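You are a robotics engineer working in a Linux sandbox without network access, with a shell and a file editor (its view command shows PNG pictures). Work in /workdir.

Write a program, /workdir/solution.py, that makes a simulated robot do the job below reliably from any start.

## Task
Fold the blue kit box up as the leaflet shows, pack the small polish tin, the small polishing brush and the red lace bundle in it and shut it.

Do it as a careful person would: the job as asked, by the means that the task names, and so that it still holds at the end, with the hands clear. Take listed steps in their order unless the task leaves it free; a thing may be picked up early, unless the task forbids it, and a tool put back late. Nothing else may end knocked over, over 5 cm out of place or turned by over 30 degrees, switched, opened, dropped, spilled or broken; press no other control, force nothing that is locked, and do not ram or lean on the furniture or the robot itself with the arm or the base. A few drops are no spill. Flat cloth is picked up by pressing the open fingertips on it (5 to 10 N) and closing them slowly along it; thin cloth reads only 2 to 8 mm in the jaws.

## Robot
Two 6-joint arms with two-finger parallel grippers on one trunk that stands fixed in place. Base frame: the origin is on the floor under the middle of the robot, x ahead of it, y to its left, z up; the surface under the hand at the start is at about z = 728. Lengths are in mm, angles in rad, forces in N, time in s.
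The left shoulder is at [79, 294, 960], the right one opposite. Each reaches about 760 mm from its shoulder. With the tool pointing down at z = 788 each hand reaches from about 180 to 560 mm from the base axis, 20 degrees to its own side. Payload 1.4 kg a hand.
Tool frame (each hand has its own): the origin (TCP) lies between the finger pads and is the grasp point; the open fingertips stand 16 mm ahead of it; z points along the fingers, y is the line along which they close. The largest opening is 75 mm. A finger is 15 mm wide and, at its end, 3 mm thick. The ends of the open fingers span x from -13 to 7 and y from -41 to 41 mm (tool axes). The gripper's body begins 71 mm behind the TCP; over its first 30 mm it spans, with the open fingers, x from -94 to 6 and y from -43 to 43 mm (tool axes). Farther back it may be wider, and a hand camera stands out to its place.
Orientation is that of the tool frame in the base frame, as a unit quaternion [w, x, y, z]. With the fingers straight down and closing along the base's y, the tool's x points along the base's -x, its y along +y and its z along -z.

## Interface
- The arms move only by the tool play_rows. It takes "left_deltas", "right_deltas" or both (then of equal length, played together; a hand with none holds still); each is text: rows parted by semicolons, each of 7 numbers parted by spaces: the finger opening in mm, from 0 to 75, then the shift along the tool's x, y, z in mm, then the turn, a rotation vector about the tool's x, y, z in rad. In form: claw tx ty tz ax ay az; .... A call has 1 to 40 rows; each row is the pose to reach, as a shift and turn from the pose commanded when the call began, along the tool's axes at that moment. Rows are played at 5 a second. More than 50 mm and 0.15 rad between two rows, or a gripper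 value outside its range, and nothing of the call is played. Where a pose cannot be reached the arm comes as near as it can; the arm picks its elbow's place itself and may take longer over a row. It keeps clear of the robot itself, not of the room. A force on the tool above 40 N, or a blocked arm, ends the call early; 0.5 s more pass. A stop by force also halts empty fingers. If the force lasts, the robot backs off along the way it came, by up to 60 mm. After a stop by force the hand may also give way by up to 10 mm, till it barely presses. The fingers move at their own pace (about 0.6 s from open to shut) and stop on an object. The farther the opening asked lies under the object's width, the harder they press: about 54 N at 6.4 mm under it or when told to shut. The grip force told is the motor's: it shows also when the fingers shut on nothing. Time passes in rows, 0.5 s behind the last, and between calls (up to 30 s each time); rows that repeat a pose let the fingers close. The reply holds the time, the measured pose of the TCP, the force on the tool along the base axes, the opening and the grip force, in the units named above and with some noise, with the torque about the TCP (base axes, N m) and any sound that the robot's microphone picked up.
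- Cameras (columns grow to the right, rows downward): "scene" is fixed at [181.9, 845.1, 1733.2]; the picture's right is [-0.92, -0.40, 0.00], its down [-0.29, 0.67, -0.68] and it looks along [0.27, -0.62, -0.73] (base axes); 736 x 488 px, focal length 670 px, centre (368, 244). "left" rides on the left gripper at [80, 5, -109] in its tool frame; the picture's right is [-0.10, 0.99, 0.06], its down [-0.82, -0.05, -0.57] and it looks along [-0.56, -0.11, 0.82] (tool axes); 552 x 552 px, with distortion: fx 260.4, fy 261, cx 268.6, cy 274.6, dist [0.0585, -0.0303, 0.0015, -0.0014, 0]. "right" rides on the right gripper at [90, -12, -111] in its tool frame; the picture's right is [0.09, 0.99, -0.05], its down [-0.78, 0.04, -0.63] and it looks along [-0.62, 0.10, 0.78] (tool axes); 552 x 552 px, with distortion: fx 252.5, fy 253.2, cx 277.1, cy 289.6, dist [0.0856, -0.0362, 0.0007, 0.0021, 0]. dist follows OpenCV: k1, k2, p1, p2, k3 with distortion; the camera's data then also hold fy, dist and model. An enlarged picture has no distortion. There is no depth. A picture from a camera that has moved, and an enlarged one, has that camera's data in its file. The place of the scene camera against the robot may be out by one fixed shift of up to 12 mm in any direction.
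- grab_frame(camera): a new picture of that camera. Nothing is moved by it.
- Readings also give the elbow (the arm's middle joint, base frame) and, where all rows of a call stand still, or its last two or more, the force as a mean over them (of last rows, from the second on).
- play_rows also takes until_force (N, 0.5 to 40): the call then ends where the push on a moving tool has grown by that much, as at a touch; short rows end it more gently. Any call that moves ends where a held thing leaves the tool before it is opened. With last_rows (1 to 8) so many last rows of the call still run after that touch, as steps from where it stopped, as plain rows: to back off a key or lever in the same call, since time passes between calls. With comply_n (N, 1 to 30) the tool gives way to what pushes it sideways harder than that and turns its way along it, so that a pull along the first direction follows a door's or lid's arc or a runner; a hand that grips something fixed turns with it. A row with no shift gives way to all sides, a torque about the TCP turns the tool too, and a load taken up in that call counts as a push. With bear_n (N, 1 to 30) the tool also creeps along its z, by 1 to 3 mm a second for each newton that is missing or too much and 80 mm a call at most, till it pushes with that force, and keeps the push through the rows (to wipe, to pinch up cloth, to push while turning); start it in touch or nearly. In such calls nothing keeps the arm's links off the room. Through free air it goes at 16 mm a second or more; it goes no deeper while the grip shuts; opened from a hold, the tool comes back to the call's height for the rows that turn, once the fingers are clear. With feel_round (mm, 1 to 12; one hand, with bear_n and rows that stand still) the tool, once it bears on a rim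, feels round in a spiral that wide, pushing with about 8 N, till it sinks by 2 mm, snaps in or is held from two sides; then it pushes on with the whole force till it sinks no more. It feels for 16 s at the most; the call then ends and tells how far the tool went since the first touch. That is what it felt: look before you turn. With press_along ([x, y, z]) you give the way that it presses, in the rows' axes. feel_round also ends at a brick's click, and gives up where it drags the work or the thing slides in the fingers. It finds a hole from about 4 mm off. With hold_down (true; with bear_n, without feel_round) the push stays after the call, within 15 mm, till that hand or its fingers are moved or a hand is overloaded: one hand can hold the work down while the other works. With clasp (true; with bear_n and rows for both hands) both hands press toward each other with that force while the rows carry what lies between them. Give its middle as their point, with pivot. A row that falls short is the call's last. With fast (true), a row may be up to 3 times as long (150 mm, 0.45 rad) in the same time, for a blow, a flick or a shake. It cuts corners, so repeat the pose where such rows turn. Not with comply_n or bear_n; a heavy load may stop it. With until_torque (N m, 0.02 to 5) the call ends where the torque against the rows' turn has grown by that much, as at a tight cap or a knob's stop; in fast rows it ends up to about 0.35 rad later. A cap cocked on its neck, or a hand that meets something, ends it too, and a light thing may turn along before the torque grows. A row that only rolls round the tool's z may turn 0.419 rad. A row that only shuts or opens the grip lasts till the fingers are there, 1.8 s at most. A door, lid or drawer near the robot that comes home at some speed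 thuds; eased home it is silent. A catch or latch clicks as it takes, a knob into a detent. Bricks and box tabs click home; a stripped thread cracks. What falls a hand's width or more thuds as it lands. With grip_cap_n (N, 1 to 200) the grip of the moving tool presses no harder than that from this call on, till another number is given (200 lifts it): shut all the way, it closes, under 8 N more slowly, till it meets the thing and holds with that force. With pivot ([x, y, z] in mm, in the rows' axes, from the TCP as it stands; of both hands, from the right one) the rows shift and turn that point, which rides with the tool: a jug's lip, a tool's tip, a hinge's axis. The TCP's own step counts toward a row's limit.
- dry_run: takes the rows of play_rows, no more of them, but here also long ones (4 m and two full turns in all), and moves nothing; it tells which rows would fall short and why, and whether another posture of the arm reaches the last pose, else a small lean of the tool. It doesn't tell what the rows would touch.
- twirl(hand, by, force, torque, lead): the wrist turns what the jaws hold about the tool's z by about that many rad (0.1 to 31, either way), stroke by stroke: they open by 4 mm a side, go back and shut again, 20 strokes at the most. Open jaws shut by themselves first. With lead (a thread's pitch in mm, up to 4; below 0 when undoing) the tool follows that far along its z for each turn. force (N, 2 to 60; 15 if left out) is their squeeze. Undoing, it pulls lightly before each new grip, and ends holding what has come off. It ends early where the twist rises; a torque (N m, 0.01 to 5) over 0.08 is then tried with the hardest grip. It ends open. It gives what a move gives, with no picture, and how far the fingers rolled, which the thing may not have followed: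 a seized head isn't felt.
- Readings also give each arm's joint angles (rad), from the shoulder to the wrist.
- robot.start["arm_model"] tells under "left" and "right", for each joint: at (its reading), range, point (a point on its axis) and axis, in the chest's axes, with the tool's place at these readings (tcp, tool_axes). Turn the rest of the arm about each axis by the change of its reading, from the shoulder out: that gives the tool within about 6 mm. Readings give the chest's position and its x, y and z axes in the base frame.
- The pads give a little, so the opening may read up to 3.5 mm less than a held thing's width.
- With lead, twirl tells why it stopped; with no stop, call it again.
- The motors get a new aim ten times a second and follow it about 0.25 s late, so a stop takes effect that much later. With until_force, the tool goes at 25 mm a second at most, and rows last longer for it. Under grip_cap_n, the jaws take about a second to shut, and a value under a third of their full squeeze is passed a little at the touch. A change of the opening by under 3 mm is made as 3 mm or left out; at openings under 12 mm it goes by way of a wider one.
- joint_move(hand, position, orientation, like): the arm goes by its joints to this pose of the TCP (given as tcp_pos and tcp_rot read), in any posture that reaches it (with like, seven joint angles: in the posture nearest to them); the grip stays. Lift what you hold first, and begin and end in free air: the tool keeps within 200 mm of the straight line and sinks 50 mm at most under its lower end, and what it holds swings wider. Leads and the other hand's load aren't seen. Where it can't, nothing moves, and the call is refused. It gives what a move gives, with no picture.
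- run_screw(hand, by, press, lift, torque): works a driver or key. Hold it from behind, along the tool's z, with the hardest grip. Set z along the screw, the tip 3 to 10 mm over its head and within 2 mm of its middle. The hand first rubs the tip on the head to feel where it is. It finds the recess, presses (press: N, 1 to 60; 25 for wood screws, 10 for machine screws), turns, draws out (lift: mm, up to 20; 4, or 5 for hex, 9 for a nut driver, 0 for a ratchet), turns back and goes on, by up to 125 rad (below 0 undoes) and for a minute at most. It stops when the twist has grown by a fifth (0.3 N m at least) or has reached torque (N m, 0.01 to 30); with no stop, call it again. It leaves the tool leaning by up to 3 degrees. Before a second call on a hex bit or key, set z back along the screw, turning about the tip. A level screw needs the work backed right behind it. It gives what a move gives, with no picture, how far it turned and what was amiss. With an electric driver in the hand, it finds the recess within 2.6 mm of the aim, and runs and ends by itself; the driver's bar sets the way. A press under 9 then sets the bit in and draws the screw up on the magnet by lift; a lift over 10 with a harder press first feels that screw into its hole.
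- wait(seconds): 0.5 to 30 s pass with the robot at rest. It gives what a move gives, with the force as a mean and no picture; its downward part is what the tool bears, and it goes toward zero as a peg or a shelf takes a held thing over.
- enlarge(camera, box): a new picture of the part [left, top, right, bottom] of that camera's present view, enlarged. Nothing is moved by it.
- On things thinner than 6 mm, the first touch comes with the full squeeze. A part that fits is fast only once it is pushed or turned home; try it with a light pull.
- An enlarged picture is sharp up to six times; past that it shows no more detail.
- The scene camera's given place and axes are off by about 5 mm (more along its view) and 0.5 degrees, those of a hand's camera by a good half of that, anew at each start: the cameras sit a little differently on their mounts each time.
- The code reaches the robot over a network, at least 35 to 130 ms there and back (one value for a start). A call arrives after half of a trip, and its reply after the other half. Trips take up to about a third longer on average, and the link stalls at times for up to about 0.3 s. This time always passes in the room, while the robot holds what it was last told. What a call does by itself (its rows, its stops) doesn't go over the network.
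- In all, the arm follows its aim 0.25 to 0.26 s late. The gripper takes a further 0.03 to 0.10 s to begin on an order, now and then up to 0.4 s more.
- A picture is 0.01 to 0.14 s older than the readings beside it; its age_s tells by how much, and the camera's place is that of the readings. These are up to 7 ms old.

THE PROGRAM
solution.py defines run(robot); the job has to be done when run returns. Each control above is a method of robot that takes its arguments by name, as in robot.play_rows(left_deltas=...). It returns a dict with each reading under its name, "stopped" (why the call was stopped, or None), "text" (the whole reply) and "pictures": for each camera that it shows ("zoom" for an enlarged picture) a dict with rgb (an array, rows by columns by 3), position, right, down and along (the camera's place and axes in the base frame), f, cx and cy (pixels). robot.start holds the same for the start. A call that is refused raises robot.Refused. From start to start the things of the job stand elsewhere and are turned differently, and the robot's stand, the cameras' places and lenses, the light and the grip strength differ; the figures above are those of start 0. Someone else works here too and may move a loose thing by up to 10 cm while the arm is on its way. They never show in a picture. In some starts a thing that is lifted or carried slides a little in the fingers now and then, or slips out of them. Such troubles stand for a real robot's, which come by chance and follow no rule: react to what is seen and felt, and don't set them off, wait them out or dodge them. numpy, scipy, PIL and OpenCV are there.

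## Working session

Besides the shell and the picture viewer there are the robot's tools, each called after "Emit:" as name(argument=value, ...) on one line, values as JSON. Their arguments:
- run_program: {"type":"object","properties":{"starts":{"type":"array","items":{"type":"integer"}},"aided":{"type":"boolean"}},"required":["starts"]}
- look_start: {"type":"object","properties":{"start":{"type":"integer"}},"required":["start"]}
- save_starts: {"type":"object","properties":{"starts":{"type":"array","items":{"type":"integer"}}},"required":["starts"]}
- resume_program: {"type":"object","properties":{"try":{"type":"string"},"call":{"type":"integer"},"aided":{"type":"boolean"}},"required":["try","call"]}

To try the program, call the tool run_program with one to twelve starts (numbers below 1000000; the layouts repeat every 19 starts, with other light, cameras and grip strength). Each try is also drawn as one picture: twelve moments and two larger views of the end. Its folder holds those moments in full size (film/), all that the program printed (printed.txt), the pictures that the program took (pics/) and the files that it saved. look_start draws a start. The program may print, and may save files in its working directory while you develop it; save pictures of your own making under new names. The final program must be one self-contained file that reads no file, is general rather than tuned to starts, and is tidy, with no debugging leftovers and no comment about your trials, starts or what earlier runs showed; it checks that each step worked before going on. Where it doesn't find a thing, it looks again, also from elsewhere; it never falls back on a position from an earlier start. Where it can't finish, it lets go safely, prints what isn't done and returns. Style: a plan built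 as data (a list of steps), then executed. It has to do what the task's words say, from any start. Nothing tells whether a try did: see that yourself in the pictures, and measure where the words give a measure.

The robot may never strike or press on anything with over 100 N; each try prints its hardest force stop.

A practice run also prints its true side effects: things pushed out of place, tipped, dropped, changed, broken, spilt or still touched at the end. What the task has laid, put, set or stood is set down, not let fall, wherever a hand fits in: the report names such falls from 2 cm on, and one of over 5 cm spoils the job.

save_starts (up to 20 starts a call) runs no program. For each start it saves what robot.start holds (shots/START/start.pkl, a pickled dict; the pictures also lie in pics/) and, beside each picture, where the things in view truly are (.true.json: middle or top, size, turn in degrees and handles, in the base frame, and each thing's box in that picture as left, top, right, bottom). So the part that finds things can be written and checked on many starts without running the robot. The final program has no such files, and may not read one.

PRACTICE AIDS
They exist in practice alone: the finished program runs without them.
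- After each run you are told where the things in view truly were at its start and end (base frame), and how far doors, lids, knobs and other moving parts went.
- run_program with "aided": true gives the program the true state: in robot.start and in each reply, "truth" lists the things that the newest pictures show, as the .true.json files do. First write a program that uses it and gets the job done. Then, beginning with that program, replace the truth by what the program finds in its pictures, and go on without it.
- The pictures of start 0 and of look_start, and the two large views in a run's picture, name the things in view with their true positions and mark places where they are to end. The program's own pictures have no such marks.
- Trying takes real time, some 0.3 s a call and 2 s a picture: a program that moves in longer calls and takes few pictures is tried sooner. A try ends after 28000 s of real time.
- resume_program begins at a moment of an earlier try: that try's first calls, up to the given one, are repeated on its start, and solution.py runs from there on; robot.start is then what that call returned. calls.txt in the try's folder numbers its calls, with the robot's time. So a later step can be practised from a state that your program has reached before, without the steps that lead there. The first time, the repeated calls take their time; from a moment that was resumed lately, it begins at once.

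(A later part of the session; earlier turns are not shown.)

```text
truly, at the end (base frame, mm): blue kit box middle [390.0, 9.0, 736.0], turned -90.0 degrees; small polishing brush middle [387.0, -43.0, 748.0], turned 0.0 degrees; shaped foam pad middle [386.0, -492.0, 739.0], turned 10.0 degrees; blue kit box left lid wing middle [393.0, 98.0, 769.0], turned to 97.5 degrees (shut 90.0, open 0.0); blue kit box left side middle [390.0, 105.0, 758.0], turned to 89.5 degrees (shut 90.0, open 0.0); blue kit box left front ear middle [326.0, 76.0, 758.0], turned to 89.6 degrees (shut 90.0, open 0.0); blue kit box right lid wing middle [394.0, -82.0, 769.0], turned to 94.3 degrees (shut 90.0, open 0.0); blue kit box right side middle [390.0, -88.0, 758.0], turned to 89.3 degrees (shut 90.0, open 0.0); red lock pin middle [227.0, -616.0, 743.0], turned -97.0 degrees; blue kit box wall top middle [327.0, 8.0, 781.0], turned to 89.2 degrees (shut 90.0, open 0.0); blue kit box lid flap middle [335.0, 8.0, 772.0], turned to 89.7 degrees (shut 90.0, open 0.0); blue kit box lid middle [398.0, 9.0, 785.0], turned to 88.7 degrees (shut 90.0, open 0.0); blue kit box front wall middle [323.0, 8.0, 758.0], turned to 89.3 degrees (shut 90.0, open 0.0); small white sole middle [389.0, -646.0, 739.0], turned -19.0 degrees; blue kit box back wall middle [458.0, 9.0, 758.0], turned to 86.8 degrees (shut 90.0, open 0.0)
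truly, parts that move: blue kit box right front ear turns from 90 (shut) to 0 (open) degrees: -0 at the start, -21.9 to 150.6 on the way, 89.6 at the end; blue kit box right side turns from 90 (shut) to 0 (open) degrees: 0 at the start, 0 to 143.9 on the way, 89.3 at the end; blue kit box front wall turns from 90 (shut) to 0 (open) degrees: -0 at the start, -0 to 90.9 on the way, 89.3 at the end; blue kit box right back ear turns from 90 (shut) to 0 (open) degrees: 0 at the start, -21.8 to 157.4 on the way, 89.3 at the end; blue kit box wall top turns from 90 (shut) to 0 (open) degrees: -0 at the start, -0 to 98 on the way, 89.2 at the end; blue kit box inner wall turns from 90 (shut) to 0 (open) degrees: -0 at the start, -0 to 109.3 on the way, 89.9 at the end; blue kit box back wall turns from 90 (shut) to 0 (open) degrees: -0 at the start, -0.3 to 90.6 on the way, 86.8 at the end; blue kit box right lid wing turns from 90 (shut) to 0 (open) degrees: 0 at the start, 0 to 163.5 on the way, 94.3 at the end
The box is folded, packed and shut.

start 307: the program ran to its end; ended at 1423 s after 638 calls; force stops 2, the hardest at 40 N; side effects: none; picture: runs/079_start307/film.png
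truly, at the start (base frame, mm): blue kit box middle [260.0, 155.0, 724.0], turned -75.0 degrees; small polish tin middle [292.0, 358.0, 732.0], turned -107.0 degrees; blue kit box inside top [262.0, 156.0, 725.0], turned -75.0 degrees; small polishing brush middle [301.0, -183.0, 733.0], turned -64.0 degrees; red lace bundle middle [550.0, 427.0, 731.0], turned -175.0 degrees; blue kit box right side middle [292.0, 40.0, 724.0], turned to 0.0 degrees (shut 90.0, open 0.0); blue kit box right front ear middle [203.0, 16.0, 724.0], turned to -0.0 degrees (shut 90.0, open 0.0); blue kit box right back ear middle [377.0, 64.0, 724.0], turned to 0.0 degrees (shut 90.0, open 0.0); blue kit box left back ear middle [314.0, 294.0, 724.0], turned to 0.0 degrees (shut 90.0, open 0.0); blue kit box front wall middle [174.0, 132.0, 724.0], turned to -0.0 degrees (shut 90.0, open 0.0); blue kit box left lid wing middle [401.0, 307.0, 724.0], turned to 0.0 degrees (shut 90.0, open 0.0); blue kit box wall top middle [149.0, 125.0, 724.0], turned to -0.0 degrees (shut 90.0, open 0.0); blue kit box back wall middle [346.0, 179.0, 724.0], turned to -0.0 degrees (shut 90.0, open 0.0); blue kit box inner wall middle [125.0, 118.0, 724.0], turned to -0.0 degrees (shut 90.0, open 0.0); blue kit box left side middle [229.0, 270.0, 724.0], turned to 0.0 degrees (shut 90.0, open 0.0); blue kit box right lid wing middle [459.0, 97.0, 724.0], turned to 0.0 degrees (shut 90.0, open 0.0)
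truly, at the end (base frame, mm): blue kit box middle [343.0, 21.0, 724.0], turned -88.0 degrees; blue kit box inside top [344.0, 21.0, 725.0], turned -88.0 degrees; red lock pin middle [255.0, -380.0, 731.0], turned -101.0 degrees; shaped foam pad middle [397.0, -260.0, 727.0], turned 13.0 degrees; small white sole middle [420.0, -374.0, 727.0], turned -10.0 degrees; blue kit box left side middle [339.0, 118.0, 746.0], turned to 89.3 degrees (shut 90.0, open 0.0); blue kit box left lid wing middle [344.0, 111.0, 751.0], turned to 97.8 degrees (shut 90.0, open 0.0); blue kit box right side middle [347.0, -76.0, 746.0], turned to 89.6 degrees (shut 90.0, open 0.0); blue kit box left front ear middle [277.0, 87.0, 747.0], turned to 89.6 degrees (shut 90.0, open 0.0); blue kit box right lid wing middle [351.0, -70.0, 751.0], turned to 91.1 degrees (shut 90.0, open 0.0); cross beam middle [330.0, -592.0, 738.0], turned -85.0 degrees; blue kit box right front ear middle [282.0, -50.0, 747.0], turned to 89.6 degrees (shut 90.0, open 0.0); blue kit box wall top middle [279.0, 18.0, 769.0], turned to 88.8 degrees (shut 90.0, open 0.0); blue kit box lid middle [350.0, 21.0, 768.0], turned to 93.6 degrees (shut 90.0, open 0.0); blue kit box lid flap middle [288.0, 19.0, 749.0], turned to 86.0 degrees (shut 90.0, open 0.0); blue kit box front wall middle [276.0, 18.0, 746.0], turned to 89.3 degrees (shut 90.0, open 0.0)
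truly, parts that move: blue kit box right side turns from 90 (shut) to 0 (open) degrees: 0 at the start, 0 to 145.4 on the way, 89.6 at the end; blue kit box right front ear turns from 90 (shut) to 0 (open) degrees: -0 at the start, -26.2 to 150.2 on the way, 89.6 at the end; blue kit box right back ear turns from 90 (shut) to 0 (open) degrees: 0 at the start, -26.1 to 157.7 on the way, 89.5 at the end; blue kit box left back ear turns from 90 (shut) to 0 (open) degrees: 0 at the start, -33.2 to 157 on the way, 89.3 at the end; blue kit box front wall turns from 90 (shut) to 0 (open) degrees: -0 at the start, -0 to 90.7 on the way, 89.3 at the end; blue kit box left lid wing turns from 90 (shut) to 0 (open) degrees: 0 at the start, 0 to 170.5 on the way, 97.8 at the end; blue kit box wall top turns from 90 (shut) to 0 (open) degrees: -0 at the start, -0 to 97.9 on the way, 88.8 at the end; blue kit box back wall turns from 90 (shut) to 0 (open) degrees: -0 at the start, -0.3 to 90.6 on the way, 87.3 at the end
fold the left side up: a move was cut short (stopped in row 7 (left hand): the force on the tool passed its limit at 40 N (the readings are from after the stop); the commanded pose is now the measured one)
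fold the left side up: the left side stands at 15 degrees
fold the left side up: a move was cut short (stopped in row 7 (left hand): the force on the tool passed its limit at 40 N (the readings are from after the stop); the commanded pose is now the measured one)
fold the left side up: the left side stands at 15 degrees
The box is folded, packed and shut.

start 308: the program ran to its end; ended at 1233 s after 546 calls; force stops 0; side effects: none; picture: runs/079_start308/film.png
truly, at the start (base frame, mm): blue kit box middle [452.0, -37.0, 729.0], turned -163.0 degrees; small polish tin middle [384.0, 229.0, 737.0], turned -152.0 degrees; blue kit box inside top [453.0, -39.0, 731.0], turned -163.0 degrees; small polishing brush middle [500.0, 252.0, 739.0], turned 15.0 degrees; red lace bundle middle [278.0, -240.0, 737.0], turned 34.0 degrees; blue kit box right side middle [338.0, -71.0, 729.0], turned to 0.0 degrees (shut 90.0, open 0.0); blue kit box right back ear middle [364.0, -156.0, 729.0], turned to 0.0 degrees (shut 90.0, open 0.0); blue kit box right front ear middle [312.0, 17.0, 729.0], turned to -0.0 degrees (shut 90.0, open 0.0); blue kit box right lid wing middle [398.0, -237.0, 729.0], turned to 0.0 degrees (shut 90.0, open 0.0); blue kit box back wall middle [478.0, -123.0, 729.0], turned to -0.0 degrees (shut 90.0, open 0.0); blue kit box front wall middle [427.0, 48.0, 729.0], turned to -0.0 degrees (shut 90.0, open 0.0); blue kit box lid middle [502.0, -203.0, 729.0], turned to -0.0 degrees (shut 90.0, open 0.0); shaped foam pad middle [382.0, -323.0, 733.0], turned -44.0 degrees; blue kit box wall top middle [419.0, 73.0, 729.0], turned to -0.0 degrees (shut 90.0, open 0.0); blue kit box inner wall middle [412.0, 98.0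, 729.0], turned to 0.0 degrees (shut 90.0, open 0.0); blue kit box lid flap middle [525.0, -279.0, 729.0], turned to 0.0 degrees (shut 90.0, open 0.0)
truly, at the end (base frame, mm): blue kit box middle [392.0, 11.0, 729.0], turned -87.0 degrees; blue kit box inside top [393.0, 11.0, 731.0], turned -87.0 degrees; shaped foam pad middle [382.0, -323.0, 733.0], turned -44.0 degrees; small white sole middle [429.0, -489.0, 733.0], turned 21.0 degrees; red lock pin middle [260.0, -527.0, 737.0], turned -98.0 degrees; blue kit box left side middle [387.0, 107.0, 752.0], turned to 89.3 degrees (shut 90.0, open 0.0); blue kit box left lid wing middle [392.0, 101.0, 757.0], turned to 95.9 degrees (shut 90.0, open 0.0); blue kit box left front ear middle [325.0, 76.0, 752.0], turned to 89.6 degrees (shut 90.0, open 0.0); blue kit box right side middle [396.0, -86.0, 752.0], turned to 89.7 degrees (shut 90.0, open 0.0); blue kit box right lid wing middle [400.0, -79.0, 757.0], turned to 95.6 degrees (shut 90.0, open 0.0); blue kit box wall top middle [328.0, 8.0, 775.0], turned to 86.5 degrees (shut 90.0, open 0.0); blue kit box lid middle [398.0, 11.0, 773.0], turned to 93.3 degrees (shut 90.0, open 0.0); blue kit box lid flap middle [336.0, 8.0, 754.0], turned to 86.4 degrees (shut 90.0, open 0.0); blue kit box inner wall middle [332.0, 8.0, 753.0], turned to 92.6 degrees (shut 90.0, open 0.0); blue kit box front wall middle [325.0, 8.0, 752.0], turned to 89.3 degrees (shut 90.0, open 0.0); blue kit box back wall middle [459.0, 14.0, 752.0], turned to 87.7 degrees (shut 90.0, open 0.0)
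truly, parts that move: blue kit box right side turns from 90 (shut) to 0 (open) degrees: 0 at the start, 0 to 146.1 on the way, 89.7 at the end; blue kit box right back ear turns from 90 (shut) to 0 (open) degrees: 0 at the start, -27.9 to 156.5 on the way, 89.5 at the end; blue kit box right front ear turns from 90 (shut) to 0 (open) degrees: -0 at the start, -27.9 to 153.8 on the way, 89.6 at the end; blue kit box right lid wing turns from 90 (shut) to 0 (open) degrees: 0 at the start, 0 to 166 on the way, 95.6 at the end; blue kit box back wall turns from 90 (shut) to 0 (open) degrees: -0 at the start, -0.3 to 90.6 on the way, 87.7 at the end; blue kit box front wall turns from 90 (shut) to 0 (open) degrees: -0 at the start, -0 to 90.7 on the way, 89.3 at the end; blue kit box lid turns from 90 (shut) to 0 (open) degrees: -0 at the start, -1.7 to 93.3 on the way, 93.3 at the end; blue kit box wall top turns from 90 (shut) to 0 (open) degrees: -0 at the start, -0 to 98.6 on the way, 86.5 at the end
The box is folded, packed and shut.

start 309: the program ran to its end; ended at 1292 s after 513 calls; force stops 0; side effects: none; picture: runs/079_start309/film.png
truly, at the start (base frame, mm): blue kit box middle [482.0, 106.0, 730.0], turned -16.0 degrees; small polish tin middle [364.0, 406.0, 738.0], turned -130.0 degrees; blue kit box inside top [483.0, 108.0, 731.0], turned -16.0 degrees; small polishing brush middle [459.0, 476.0, 739.0], turned 10.0 degrees; red lace bundle middle [356.0, -141.0, 737.0], turned -4.0 degrees; blue kit box left lid wing middle [425.0, 305.0, 730.0], turned to 0.0 degrees (shut 90.0, open 0.0); blue kit box left front ear middle [343.0, 50.0, 730.0], turned to -0.0 degrees (shut 90.0, open 0.0); blue kit box left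 back ear middle [391.0, 224.0, 730.0], turned to 0.0 degrees (shut 90.0, open 0.0); blue kit box lid middle [529.0, 273.0, 730.0], turned to -0.0 degrees (shut 90.0, open 0.0); blue kit box inner wall middle [444.0, -29.0, 730.0], turned to 0.0 degrees (shut 90.0, open 0.0); blue kit box lid flap middle [550.0, 350.0, 730.0], turned to 0.0 degrees (shut 90.0, open 0.0); blue kit box wall top middle [451.0, -4.0, 730.0], turned to -0.0 degrees (shut 90.0, open 0.0); blue kit box left side middle [367.0, 138.0, 730.0], turned to 0.0 degrees (shut 90.0, open 0.0); blue kit box front wall middle [458.0, 20.0, 730.0], turned to -0.0 degrees (shut 90.0, open 0.0); blue kit box back wall middle [506.0, 192.0, 730.0], turned to -0.0 degrees (shut 90.0, open 0.0); blue kit box right lid wing middle [634.0, 247.0, 730.0], turned to 0.0 degrees (shut 90.0, open 0.0)
truly, at the end (base frame, mm): blue kit box middle [393.0, 10.0, 730.0], turned -87.0 degrees; blue kit box inside top [394.0, 11.0, 731.0], turned -87.0 degrees; red lock pin middle [392.0, -337.0, 737.0], turned -120.0 degrees; shaped foam pad middle [473.0, -217.0, 733.0], turned 21.0 degrees; blue kit box left side middle [387.0, 107.0, 752.0], turned to 89.4 degrees (shut 90.0, open 0.0); blue kit box left lid wing middle [392.0, 101.0, 757.0], turned to 96.9 degrees (shut 90.0, open 0.0); blue kit box left front ear middle [326.0, 75.0, 753.0], turned to 89.6 degrees (shut 90.0, open 0.0); small white sole middle [555.0, -327.0, 733.0], turned 29.0 degrees; blue kit box right side middle [398.0, -86.0, 752.0], turned to 89.4 degrees (shut 90.0, open 0.0); blue kit box right lid wing middle [402.0, -79.0, 757.0], turned to 96.2 degrees (shut 90.0, open 0.0); cross beam middle [390.0, -585.0, 744.0], turned -71.0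 degrees; blue kit box wall top middle [329.0, 7.0, 775.0], turned to 88.6 degrees (shut 90.0, open 0.0); blue kit box lid middle [400.0, 11.0, 773.0], turned to 93.9 degrees (shut 90.0, open 0.0); blue kit box lid flap middle [337.0, 8.0, 754.0], turned to 85.7 degrees (shut 90.0, open 0.0); blue kit box front wall middle [326.0, 7.0, 752.0], turned to 89.3 degrees (shut 90.0, open 0.0); blue kit box back wall middle [460.0, 14.0, 752.0], turned to 87.3 degrees (shut 90.0, open 0.0)
truly, parts that move: blue kit box left lid wing turns from 90 (shut) to 0 (open) degrees: 0 at the start, 0 to 168.7 on the way, 96.9 at the end; blue kit box left front ear turns from 90 (shut) to 0 (open) degrees: -0 at the start, -27.9 to 151.4 on the way, 89.6 at the end; blue kit box left back ear turns from 90 (shut) to 0 (open) degrees: 0 at the start, -27.9 to 155.5 on the way, 89.4 at the end; blue kit box lid turns from 90 (shut) to 0 (open) degrees: -0 at the start, -2.4 to 93.9 on the way, 93.9 at the end; blue kit box inner wall turns from 90 (shut) to 0 (open) degrees: 0 at the start, 0 to 108.3 on the way, 90.5 at the end; blue kit box lid flap turns from 90 (shut) to 0 (open) degrees: 0 at the start, 0 to 116.6 on the way, 85.7 at the end; blue kit box wall top turns from 90 (shut) to 0 (open) degrees: -0 at the start, -0 to 98 on the way, 88.6 at the end; blue kit box left side turns from 90 (shut) to 0 (open) degrees: 0 at the start, 0 to 146.5 on the way, 89.4 at the end
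The box is folded, packed and shut.

start 310: the program ran to its end; ended at 1203 s after 536 calls; force stops 0; side effects: none; picture: runs/079_start310/film.png
truly, at the start (base frame, mm): blue kit box middle [394.0, 36.0, 741.0], turned -90.0 degrees; small polish tin middle [453.0, 265.0, 749.0], turned 18.0 degrees; blue kit box inside top [396.0, 36.0, 742.0], turned -90.0 degrees; small polishing brush middle [353.0, 343.0, 750.0], turned 163.0 degrees; red lace bundle middle [319.0, -270.0, 748.0], turned -14.0 degrees; blue kit box left front ear middle [303.0, 155.0, 741.0], turned to -0.0 degrees (shut 90.0, open 0.0); blue kit box left side middle [395.0, 155.0, 741.0], turned to 0.0 degrees (shut 90.0, open 0.0); blue kit box left back ear middle [484.0, 154.0, 741.0], turned to 0.0 degrees (shut 90.0, open 0.0); blue kit box front wall middle [305.0, 36.0, 741.0], turned to -0.0 degrees (shut 90.0, open 0.0); blue kit box wall top middle [279.0, 37.0, 741.0], turned to -0.0 degrees (shut 90.0, open 0.0); blue kit box inner wall middle [254.0, 37.0, 741.0], turned to 0.0 degrees (shut 90.0, open 0.0); blue kit box right front ear middle [302.0, -83.0, 741.0], turned to -0.0 degrees (shut 90.0, open 0.0); blue kit box back wall middle [483.0, 35.0, 741.0], turned to -0.0 degrees (shut 90.0, open 0.0); blue kit box right side middle [393.0, -83.0, 741.0], turned to 0.0 degrees (shut 90.0, open 0.0); blue kit box left lid wing middle [571.0, 143.0, 741.0], turned to 0.0 degrees (shut 90.0, open 0.0); blue kit box lid middle [567.0, 34.0, 741.0], turned to -0.0 degrees (shut 90.0, open 0.0)
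truly, at the end (base frame, mm): blue kit box middle [379.0, 16.0, 741.0], turned -88.0 degrees; blue kit box inside top [380.0, 16.0, 742.0], turned -88.0 degrees; shaped foam pad middle [396.0, -389.0, 744.0], turned 15.0 degrees; red lock pin middle [261.0, -484.0, 748.0], turned -137.0 degrees; small white sole middle [404.0, -480.0, 744.0], turned 8.0 degrees; blue kit box left side middle [376.0, 113.0, 763.0], turned to 89.5 degrees (shut 90.0, open 0.0); blue kit box left lid wing middle [380.0, 107.0, 768.0], turned to 92.3 degrees (shut 90.0, open 0.0); blue kit box left front ear middle [313.0, 82.0, 763.0], turned to 89.6 degrees (shut 90.0, open 0.0); blue kit box right side middle [382.0, -81.0, 763.0], turned to 89.2 degrees (shut 90.0, open 0.0); blue kit box right lid wing middle [386.0, -73.0, 769.0], turned to 99.7 degrees (shut 90.0, open 0.0); blue kit box right front ear middle [317.0, -54.0, 764.0], turned to 89.6 degrees (shut 90.0, open 0.0); blue kit box wall top middle [315.0, 14.0, 786.0], turned to 88.4 degrees (shut 90.0, open 0.0); blue kit box lid flap middle [323.0, 14.0, 766.0], turned to 86.8 degrees (shut 90.0, open 0.0); blue kit box lid middle [385.0, 16.0, 785.0], turned to 92.9 degrees (shut 90.0, open 0.0); blue kit box front wall middle [312.0, 14.0, 763.0], turned to 89.3 degrees (shut 90.0, open 0.0); blue kit box back wall middle [446.0, 18.0, 763.0], turned to 87.6 degrees (shut 90.0, open 0.0)
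truly, parts that move: blue kit box left front ear turns from 90 (shut) to 0 (open) degrees: -0 at the start, -27.9 to 152.5 on the way, 89.6 at the end; blue kit box left side turns from 90 (shut) to 0 (open) degrees: 0 at the start, 0 to 146.5 on the way, 89.5 at the end; blue kit box left back ear turns from 90 (shut) to 0 (open) degrees: 0 at the start, -27.9 to 155 on the way, 89.4 at the end; blue kit box front wall turns from 90 (shut) to 0 (open) degrees: -0 at the start, -0 to 90.7 on the way, 89.3 at the end; blue kit box wall top turns from 90 (shut) to 0 (open) degrees: -0 at the start, -0 to 98.2 on the way, 88.4 at the end; blue kit box inner wall turns from 90 (shut) to 0 (open) degrees: 0 at the start, 0 to 110.9 on the way, 90.7 at the end; blue kit box right front ear turns from 90 (shut) to 0 (open) degrees: -0 at the start, -29.1 to 151.1 on the way, 89.6 at the end; blue kit box back wall turns from 90 (shut) to 0 (open) degrees: -0 at the start, -0.4 to 90.6 on the way, 87.6 at the end
pack the polish tin: the polish tin is not between the fingers
The box is folded, packed and shut.

start 311: the program ran to its end; ended at 1267 s after 514 calls; force stops 0; side effects: none; picture: runs/079_start311/film.png
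truly, at the start (base frame, mm): blue kit box middle [466.0, 59.0, 731.0], turned -72.0 degrees; small polish tin middle [638.0, 356.0, 739.0], turned -72.0 degrees; blue kit box inside top [467.0, 59.0, 732.0], turned -72.0 degrees; small polishing brush middle [454.0, -175.0, 740.0], turned 159.0 degrees; red lace bundle middle [339.0, 299.0, 738.0], turned -111.0 degrees; blue kit box inner wall middle [332.0, 14.0, 731.0], turned to 0.0 degrees (shut 90.0, open 0.0); blue kit box right front ear middle [416.0, -83.0, 731.0], turned to -0.0 degrees (shut 90.0, open 0.0); blue kit box wall top middle [356.0, 22.0, 731.0], turned to -0.0 degrees (shut 90.0, open 0.0); blue kit box front wall middle [381.0, 31.0, 731.0], turned to -0.0 degrees (shut 90.0, open 0.0); blue kit box left side middle [428.0, 172.0, 731.0], turned to 0.0 degrees (shut 90.0, open 0.0); blue kit box left front ear middle [341.0, 143.0, 731.0], turned to -0.0 degrees (shut 90.0, open 0.0); blue kit box left back ear middle [512.0, 200.0, 731.0], turned to 0.0 degrees (shut 90.0, open 0.0); blue kit box right side middle [503.0, -54.0, 731.0], turned to 0.0 degrees (shut 90.0, open 0.0); shaped foam pad middle [455.0, -277.0, 734.0], turned -39.0 degrees; blue kit box left lid wing middle [598.0, 218.0, 731.0], turned to 0.0 degrees (shut 90.0, open 0.0); blue kit box right back ear middle [587.0, -26.0, 731.0], turned to 0.0 degrees (shut 90.0, open 0.0)
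truly, at the end (base frame, mm): blue kit box middle [393.0, 4.0, 731.0], turned -90.0 degrees; red lock pin middle [335.0, -389.0, 738.0], turned -135.0 degrees; shaped foam pad middle [455.0, -277.0, 734.0], turned -39.0 degrees; blue kit box left side middle [393.0, 101.0, 753.0], turned to 89.7 degrees (shut 90.0, open 0.0); blue kit box left lid wing middle [397.0, 95.0, 759.0], turned to 93.8 degrees (shut 90.0, open 0.0); blue kit box left front ear middle [329.0, 73.0, 753.0], turned to 89.6 degrees (shut 90.0, open 0.0); blue kit box right side middle [392.0, -92.0, 753.0], turned to 89.7 degrees (shut 90.0, open 0.0); blue kit box right lid wing middle [397.0, -86.0, 759.0], turned to 93.7 degrees (shut 90.0, open 0.0); small white sole middle [551.0, -389.0, 734.0], turned 15.0 degrees; cross beam middle [369.0, -609.0, 745.0], turned -120.0 degrees; blue kit box wall top middle [329.0, 5.0, 776.0], turned to 85.7 degrees (shut 90.0, open 0.0); blue kit box lid flap middle [337.0, 5.0, 757.0], turned to 86.5 degrees (shut 90.0, open 0.0); blue kit box front wall middle [326.0, 5.0, 753.0], turned to 89.4 degrees (shut 90.0, open 0.0); blue kit box inner wall middle [333.0, 5.0, 754.0], turned to 93.3 degrees (shut 90.0, open 0.0); blue kit box lid middle [400.0, 4.0, 775.0], turned to 93.1 degrees (shut 90.0, open 0.0); blue kit box back wall middle [460.0, 4.0, 753.0], turned to 87.2 degrees (shut 90.0, open 0.0)
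truly, parts that move: blue kit box inner wall turns from 90 (shut) to 0 (open) degrees: 0 at the start, 0 to 111 on the way, 93.3 at the end; blue kit box right front ear turns from 90 (shut) to 0 (open) degrees: -0 at the start, -27.9 to 154.1 on the way, 89.6 at the end; blue kit box wall top turns from 90 (shut) to 0 (open) degrees: -0 at the start, -0 to 98.6 on the way, 85.7 at the end; blue kit box front wall turns from 90 (shut) to 0 (open) degrees: -0 at the start, -0 to 91 on the way, 89.4 at the end; blue kit box left side turns from 90 (shut) to 0 (open) degrees: 0 at the start, 0 to 145.1 on the way, 89.7 at the end; blue kit box left front ear turns from 90 (shut) to 0 (open) degrees: -0 at the start, -25.2 to 147.9 on the way, 89.6 at the end; blue kit box left back ear turns from 90 (shut) to 0 (open) degrees: 0 at the start, -25.2 to 155.3 on the way, 89.4 at the end; blue kit box right side turns from 90 (shut) to 0 (open) degrees: 0 at the start, 0 to 146.6 on the way, 89.7 at the end
The box is folded, packed and shut.

start 312: the program ran to its end; ended at 1259 s after 508 calls; force stops 0; side effects: none; picture: runs/079_start312/film.png
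truly, at the start (base frame, mm): blue kit box middle [427.0, 87.0, 726.0], turned -120.0 degrees; small polish tin middle [458.0, 282.0, 734.0], turned 156.0 degrees; blue kit box inside top [428.0, 86.0, 727.0], turned -120.0 degrees; small polishing brush middle [325.0, 318.0, 735.0], turned -53.0 degrees; red lace bundle middle [453.0, -207.0, 733.0], turned -102.0 degrees; blue kit box left front ear middle [407.0, 236.0, 726.0], turned to -0.0 degrees (shut 90.0, open 0.0); blue kit box inner wall middle [305.0, 157.0, 726.0], turned to 0.0 degrees (shut 90.0, open 0.0); blue kit box wall top middle [327.0, 144.0, 726.0], turned to -0.0 degrees (shut 90.0, open 0.0); blue kit box right front ear middle [288.0, 30.0, 726.0], turned to -0.0 degrees (shut 90.0, open 0.0); blue kit box front wall middle [350.0, 132.0, 726.0], turned to -0.0 degrees (shut 90.0, open 0.0); blue kit box right side middle [368.0, -16.0, 726.0], turned to 0.0 degrees (shut 90.0, open 0.0); blue kit box left side middle [486.0, 190.0, 726.0], turned to 0.0 degrees (shut 90.0, open 0.0); blue kit box right back ear middle [445.0, -60.0, 726.0], turned to 0.0 degrees (shut 90.0, open 0.0); blue kit box left back ear middle [563.0, 146.0, 726.0], turned to 0.0 degrees (shut 90.0, open 0.0); blue kit box back wall middle [504.0, 43.0, 726.0], turned to -0.0 degrees (shut 90.0, open 0.0); blue kit box right lid wing middle [525.0, -95.0, 726.0], turned to 0.0 degrees (shut 90.0, open 0.0)
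truly, at the end (base frame, mm): blue kit box middle [392.0, 12.0, 726.0], turned -91.0 degrees; blue kit box inside top [394.0, 12.0, 727.0], turned -91.0 degrees; shaped foam pad middle [452.0, -322.0, 729.0], turned 28.0 degrees; small white sole middle [439.0, -438.0, 729.0], turned 30.0 degrees; blue kit box left side middle [394.0, 108.0, 749.0], turned to 89.8 degrees (shut 90.0, open 0.0); blue kit box left lid wing middle [399.0, 101.0, 751.0], turned to 97.4 degrees (shut 90.0, open 0.0); red lock pin middle [369.0, -552.0, 733.0], turned -59.0 degrees; blue kit box left front ear middle [330.0, 81.0, 749.0], turned to 89.6 degrees (shut 90.0, open 0.0); blue kit box right side middle [390.0, -85.0, 749.0], turned to 89.6 degrees (shut 90.0, open 0.0); blue kit box right lid wing middle [395.0, -79.0, 751.0], turned to 95.8 degrees (shut 90.0, open 0.0); blue kit box wall top middle [328.0, 13.0, 771.0], turned to 89.0 degrees (shut 90.0, open 0.0); blue kit box front wall middle [325.0, 13.0, 749.0], turned to 89.3 degrees (shut 90.0, open 0.0); blue kit box lid flap middle [337.0, 13.0, 747.0], turned to 84.5 degrees (shut 90.0, open 0.0); blue kit box lid middle [399.0, 11.0, 768.0], turned to 95.1 degrees (shut 90.0, open 0.0); blue kit box back wall middle [460.0, 10.0, 749.0], turned to 87.4 degrees (shut 90.0, open 0.0); cross beam middle [413.0, -673.0, 740.0], turned -89.0 degrees
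truly, parts that move: blue kit box left front ear turns from 90 (shut) to 0 (open) degrees: -0 at the start, -27.9 to 151.7 on the way, 89.6 at the end; blue kit box inner wall turns from 90 (shut) to 0 (open) degrees: 0 at the start, 0 to 108.7 on the way, 90.1 at the end; blue kit box wall top turns from 90 (shut) to 0 (open) degrees: -0 at the start, -0 to 98.1 on the way, 89 at the end; blue kit box right front ear turns from 90 (shut) to 0 (open) degrees: -0 at the start, -27.4 to 153.5 on the way, 89.6 at the end; blue kit box front wall turns from 90 (shut) to 0 (open) degrees: -0 at the start, -0 to 90.7 on the way, 89.3 at the end; blue kit box right side turns from 90 (shut) to 0 (open) degrees: 0 at the start, 0 to 145.8 on the way, 89.6 at the end; blue kit box left side turns from 90 (shut) to 0 (open) degrees: 0 at the start, 0 to 146.4 on the way, 89.8 at the end; blue kit box right back ear turns from 90 (shut) to 0 (open) degrees: 0 at the start, -27.3 to 156.4 on the way, 89.4 at the end
The box is folded, packed and shut.

start 313: the program ran to its end; ended at 1135 s after 495 calls; force stops 0; side effects: none; picture: runs/079_start313/film.png
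truly, at the start (base frame, mm): blue kit box middle [394.0, -9.0, 735.0], turned -107.0 degrees; small polish tin middle [369.0, 278.0, 743.0], turned -141.0 degrees; blue kit box inside top [396.0, -10.0, 737.0], turned -107.0 degrees; small polishing brush middle [382.0, -306.0, 745.0], turned -98.0 degrees; red lace bundle middle [341.0, 197.0, 743.0], turned -164.0 degrees; blue kit box right front ear middle [272.0, -97.0, 735.0], turned to -0.0 degrees (shut 90.0, open 0.0); blue kit box right side middle [360.0, -123.0, 735.0], turned to 0.0 degrees (shut 90.0, open 0.0); blue kit box front wall middle [309.0, 16.0, 735.0], turned to -0.0 degrees (shut 90.0, open 0.0); blue kit box wall top middle [284.0, 24.0, 735.0], turned to -0.0 degrees (shut 90.0, open 0.0); blue kit box inner wall middle [259.0, 31.0, 735.0], turned to -0.0 degrees (shut 90.0, open 0.0); blue kit box right back ear middle [445.0, -149.0, 735.0], turned to 0.0 degrees (shut 90.0, open 0.0); blue kit box left front ear middle [340.0, 131.0, 735.0], turned to -0.0 degrees (shut 90.0, open 0.0); blue kit box back wall middle [480.0, -35.0, 735.0], turned to -0.0 degrees (shut 90.0, open 0.0); blue kit box left side middle [428.0, 105.0, 735.0], turned to 0.0 degrees (shut 90.0, open 0.0); blue kit box right lid wing middle [531.0, -164.0, 735.0], turned to 0.0 degrees (shut 90.0, open 0.0); blue kit box lid middle [560.0, -59.0, 735.0], turned to -0.0 degrees (shut 90.0, open 0.0)
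truly, at the end (base frame, mm): blue kit box middle [392.0, 15.0, 735.0], turned -89.0 degrees; blue kit box inside top [394.0, 15.0, 737.0], turned -89.0 degrees; shaped foam pad middle [498.0, -370.0, 739.0], turned 7.0 degrees; blue kit box left side middle [390.0, 112.0, 758.0], turned to 89.4 degrees (shut 90.0, open 0.0); blue kit box left lid wing middle [395.0, 104.0, 762.0], turned to 99.5 degrees (shut 90.0, open 0.0); blue kit box left front ear middle [328.0, 82.0, 758.0], turned to 89.6 degrees (shut 90.0, open 0.0); blue kit box right side middle [394.0, -82.0, 758.0], turned to 89.5 degrees (shut 90.0, open 0.0); blue kit box right lid wing middle [399.0, -75.0, 762.0], turned to 97.6 degrees (shut 90.0, open 0.0); red lock pin middle [364.0, -591.0, 743.0], turned -99.0 degrees; blue kit box right front ear middle [330.0, -54.0, 758.0], turned to 89.6 degrees (shut 90.0, open 0.0); small white sole middle [510.0, -526.0, 739.0], turned 21.0 degrees; blue kit box wall top middle [329.0, 14.0, 781.0], turned to 89.4 degrees (shut 90.0, open 0.0); blue kit box front wall middle [326.0, 14.0, 758.0], turned to 89.3 degrees (shut 90.0, open 0.0); blue kit box lid flap middle [337.0, 14.0, 759.0], turned to 85.6 degrees (shut 90.0, open 0.0); blue kit box lid middle [399.0, 15.0, 779.0], turned to 94.0 degrees (shut 90.0, open 0.0); blue kit box back wall middle [460.0, 16.0, 758.0], turned to 87.3 degrees (shut 90.0, open 0.0)
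truly, parts that move: blue kit box right front ear turns from 90 (shut) to 0 (open) degrees: -0 at the start, -27.5 to 151.9 on the way, 89.6 at the end; blue kit box right side turns from 90 (shut) to 0 (open) degrees: 0 at the start, 0 to 145.9 on the way, 89.5 at the end; blue kit box front wall turns from 90 (shut) to 0 (open) degrees: -0 at the start, -0 to 90.7 on the way, 89.3 at the end; blue kit box wall top turns from 90 (shut) to 0 (open) degrees: -0 at the start, -0 to 98.3 on the way, 89.4 at the end; blue kit box inner wall turns from 90 (shut) to 0 (open) degrees: -0 at the start, -0 to 108.8 on the way, 89.7 at the end; blue kit box right back ear turns from 90 (shut) to 0 (open) degrees: 0 at the start, -27.4 to 157.5 on the way, 89.4 at the end; blue kit box left front ear turns from 90 (shut) to 0 (open) degrees: -0 at the start, -27.9 to 152 on the way, 89.6 at the end; blue kit box back wall turns from 90 (shut) to 0 (open) degrees: -0 at the start, -0.3 to 90.6 on the way, 87.3 at the end
The box is folded, packed and shut.

start 314: the program ran to its end; ended at 1155 s after 507 calls; force stops 0; side effects: none; picture: runs/079_start314/film.png
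truly, at the start (base frame, mm): blue kit box middle [398.0, -43.0, 724.0], turned -88.0 degrees; small polish tin middle [404.0, 162.0, 732.0], turned 103.0 degrees; blue kit box inside top [399.0, -42.0, 725.0], turned -88.0 degrees; small polishing brush middle [288.0, 236.0, 733.0], turned -15.0 degrees; red lace bundle middle [400.0, -222.0, 731.0], turned -138.0 degrees; blue kit box front wall middle [308.0, -46.0, 724.0], turned to -0.0 degrees (shut 90.0, open 0.0); blue kit box wall top middle [283.0, -48.0, 724.0], turned to -0.0 degrees (shut 90.0, open 0.0); blue kit box inner wall middle [257.0, -49.0, 724.0], turned to 0.0 degrees (shut 90.0, open 0.0); blue kit box right front ear middle [311.0, -165.0, 724.0], turned to -0.0 degrees (shut 90.0, open 0.0); blue kit box right side middle [403.0, -162.0, 724.0], turned to 0.0 degrees (shut 90.0, open 0.0); blue kit box left front ear middle [301.0, 72.0, 724.0], turned to -0.0 degrees (shut 90.0, open 0.0); blue kit box back wall middle [487.0, -39.0, 724.0], turned to -0.0 degrees (shut 90.0, open 0.0); blue kit box left side middle [392.0, 77.0, 724.0], turned to 0.0 degrees (shut 90.0, open 0.0); blue kit box right back ear middle [491.0, -157.0, 724.0], turned to 0.0 degrees (shut 90.0, open 0.0); blue kit box left back ear middle [481.0, 80.0, 724.0], turned to 0.0 degrees (shut 90.0, open 0.0); blue kit box lid middle [571.0, -35.0, 724.0], turned to -0.0 degrees (shut 90.0, open 0.0)
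truly, at the end (base frame, mm): blue kit box middle [388.0, 10.0, 724.0], turned -90.0 degrees; shaped foam pad middle [404.0, -390.0, 727.0], turned 13.0 degrees; small white sole middle [420.0, -492.0, 727.0], turned 4.0 degrees; blue kit box left side middle [388.0, 107.0, 747.0], turned to 89.2 degrees (shut 90.0, open 0.0); blue kit box left lid wing middle [392.0, 101.0, 753.0], turned to 94.8 degrees (shut 90.0, open 0.0); blue kit box left front ear middle [325.0, 79.0, 747.0], turned to 89.6 degrees (shut 90.0, open 0.0); blue kit box right side middle [388.0, -86.0, 747.0], turned to 89.6 degrees (shut 90.0, open 0.0); blue kit box right lid wing middle [392.0, -79.0, 753.0], turned to 99.7 degrees (shut 90.0, open 0.0); red lock pin middle [293.0, -579.0, 731.0], turned -44.0 degrees; blue kit box wall top middle [324.0, 10.0, 769.0], turned to 89.0 degrees (shut 90.0, open 0.0); blue kit box lid flap middle [333.0, 10.0, 753.0], turned to 87.4 degrees (shut 90.0, open 0.0); blue kit box front wall middle [321.0, 10.0, 747.0], turned to 89.3 degrees (shut 90.0, open 0.0); blue kit box lid middle [395.0, 10.0, 770.0], turned to 92.0 degrees (shut 90.0, open 0.0); blue kit box back wall middle [456.0, 10.0, 747.0], turned to 87.1 degrees (shut 90.0, open 0.0)
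truly, parts that move: blue kit box front wall turns from 90 (shut) to 0 (open) degrees: -0 at the start, -0 to 90.8 on the way, 89.3 at the end; blue kit box wall top turns from 90 (shut) to 0 (open) degrees: -0 at the start, -0 to 98.6 on the way, 89 at the end; blue kit box inner wall turns from 90 (shut) to 0 (open) degrees: 0 at the start, 0 to 108.7 on the way, 90.1 at the end; blue kit box right front ear turns from 90 (shut) to 0 (open) degrees: -0 at the start, -27.9 to 155 on the way, 89.6 at the end; blue kit box right side turns from 90 (shut) to 0 (open) degrees: 0 at the start, 0 to 146.5 on the way, 89.6 at the end; blue kit box left front ear turns from 90 (shut) to 0 (open) degrees: -0 at the start, -27.9 to 151.4 on the way, 89.6 at the end; blue kit box back wall turns from 90 (shut) to 0 (open) degrees: -0 at the start, -0.3 to 90.6 on the way, 87.1 at the end; blue kit box left side turns from 90 (shut) to 0 (open) degrees: 0 at the start, 0 to 146.5 on the way, 89.2 at the end
The box is folded, packed and shut.

start 315: the program ran to its end; ended at 1251 s after 533 calls; force stops 0; side effects: none; picture: runs/079_start315/film.png
truly, at the start (base frame, mm): blue kit box middle [467.0, 95.0, 728.0], turned -155.0 degrees; small polish tin middle [406.0, 353.0, 736.0], turned 175.0 degrees; blue kit box inside top [467.0, 94.0, 729.0], turned -155.0 degrees; small polishing brush middle [320.0, 318.0, 737.0], turned -171.0 degrees; red lace bundle middle [369.0, -274.0, 735.0], turned -166.0 degrees; blue kit box right back ear middle [397.0, -36.0, 728.0], turned to 0.0 degrees (shut 90.0, open 0.0); blue kit box right lid wing middle [444.0, -111.0, 728.0], turned to 0.0 degrees (shut 90.0, open 0.0); blue kit box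 right side middle [359.0, 44.0, 728.0], turned to 0.0 degrees (shut 90.0, open 0.0); blue kit box inner wall middle [406.0, 222.0, 728.0], turned to 0.0 degrees (shut 90.0, open 0.0); blue kit box wall top middle [417.0, 199.0, 728.0], turned to -0.0 degrees (shut 90.0, open 0.0); blue kit box right front ear middle [320.0, 127.0, 728.0], turned to -0.0 degrees (shut 90.0, open 0.0); blue kit box front wall middle [428.0, 176.0, 728.0], turned to -0.0 degrees (shut 90.0, open 0.0); blue kit box back wall middle [505.0, 14.0, 728.0], turned to -0.0 degrees (shut 90.0, open 0.0); blue kit box lid middle [541.0, -61.0, 728.0], turned to -0.0 degrees (shut 90.0, open 0.0); blue kit box lid flap middle [575.0, -133.0, 728.0], turned to 0.0 degrees (shut 90.0, open 0.0); blue kit box left front ear middle [535.0, 229.0, 728.0], turned to -0.0 degrees (shut 90.0, open 0.0)
truly, at the end (base frame, mm): blue kit box middle [379.0, 8.0, 728.0], turned -90.0 degrees; blue kit box inside top [380.0, 8.0, 729.0], turned -90.0 degrees; shaped foam pad middle [491.0, -307.0, 731.0], turned 33.0 degrees; red lock pin middle [372.0, -528.0, 735.0], turned -42.0 degrees; small white sole middle [504.0, -432.0, 731.0], turned 7.0 degrees; blue kit box left side middle [378.0, 104.0, 751.0], turned to 89.5 degrees (shut 90.0, open 0.0); blue kit box left lid wing middle [383.0, 97.0, 754.0], turned to 97.8 degrees (shut 90.0, open 0.0); blue kit box right side middle [379.0, -89.0, 751.0], turned to 90.0 degrees (shut 90.0, open 0.0); blue kit box right lid wing middle [384.0, -82.0, 754.0], turned to 97.6 degrees (shut 90.0, open 0.0); blue kit box left front ear middle [315.0, 75.0, 751.0], turned to 89.6 degrees (shut 90.0, open 0.0); blue kit box right front ear middle [316.0, -61.0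, 751.0], turned to 89.6 degrees (shut 90.0, open 0.0); blue kit box wall top middle [315.0, 7.0, 773.0], turned to 87.1 degrees (shut 90.0, open 0.0); blue kit box lid middle [386.0, 8.0, 771.0], turned to 94.3 degrees (shut 90.0, open 0.0); blue kit box inner wall middle [319.0, 7.0, 751.0], turned to 92.0 degrees (shut 90.0, open 0.0); blue kit box front wall middle [312.0, 7.0, 751.0], turned to 89.3 degrees (shut 90.0, open 0.0); blue kit box lid flap middle [323.0, 7.0, 751.0], turned to 85.3 degrees (shut 90.0, open 0.0)
truly, parts that move: blue kit box right back ear turns from 90 (shut) to 0 (open) degrees: 0 at the start, -29.9 to 156.9 on the way, 89.4 at the end; blue kit box right lid wing turns from 90 (shut) to 0 (open) degrees: 0 at the start, 0 to 169.8 on the way, 97.6 at the end; blue kit box right side turns from 90 (shut) to 0 (open) degrees: 0 at the start, 0 to 147.1 on the way, 90 at the end; blue kit box inner wall turns from 90 (shut) to 0 (open) degrees: 0 at the start, 0 to 107.4 on the way, 92 at the end; blue kit box wall top turns from 90 (shut) to 0 (open) degrees: -0 at the start, -0 to 98.4 on the way, 87.1 at the end; blue kit box right front ear turns from 90 (shut) to 0 (open) degrees: -0 at the start, -29.9 to 153.9 on the way, 89.6 at the end; blue kit box front wall turns from 90 (shut) to 0 (open) degrees: -0 at the start, -0 to 90.7 on the way, 89.3 at the end; blue kit box back wall turns from 90 (shut) to 0 (open) degrees: -0 at the start, -0.4 to 90.6 on the way, 87.3 at the end
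The box is folded, packed and shut.
```

```bash
cd /workdir; ls runs/079_start304; cat runs/079_start304/printed.txt; tail -5 runs/079_start304/calls.txt | cut -c1-200
```

```text
calls.txt
film
film.png
pics
printed.txt
solution.py
14 19.5 s grab_frame
15 19.6 s grab_frame
16 22.7 s play_rows
17 22.8 s grab_frame
18 23.0 s grab_frame
```

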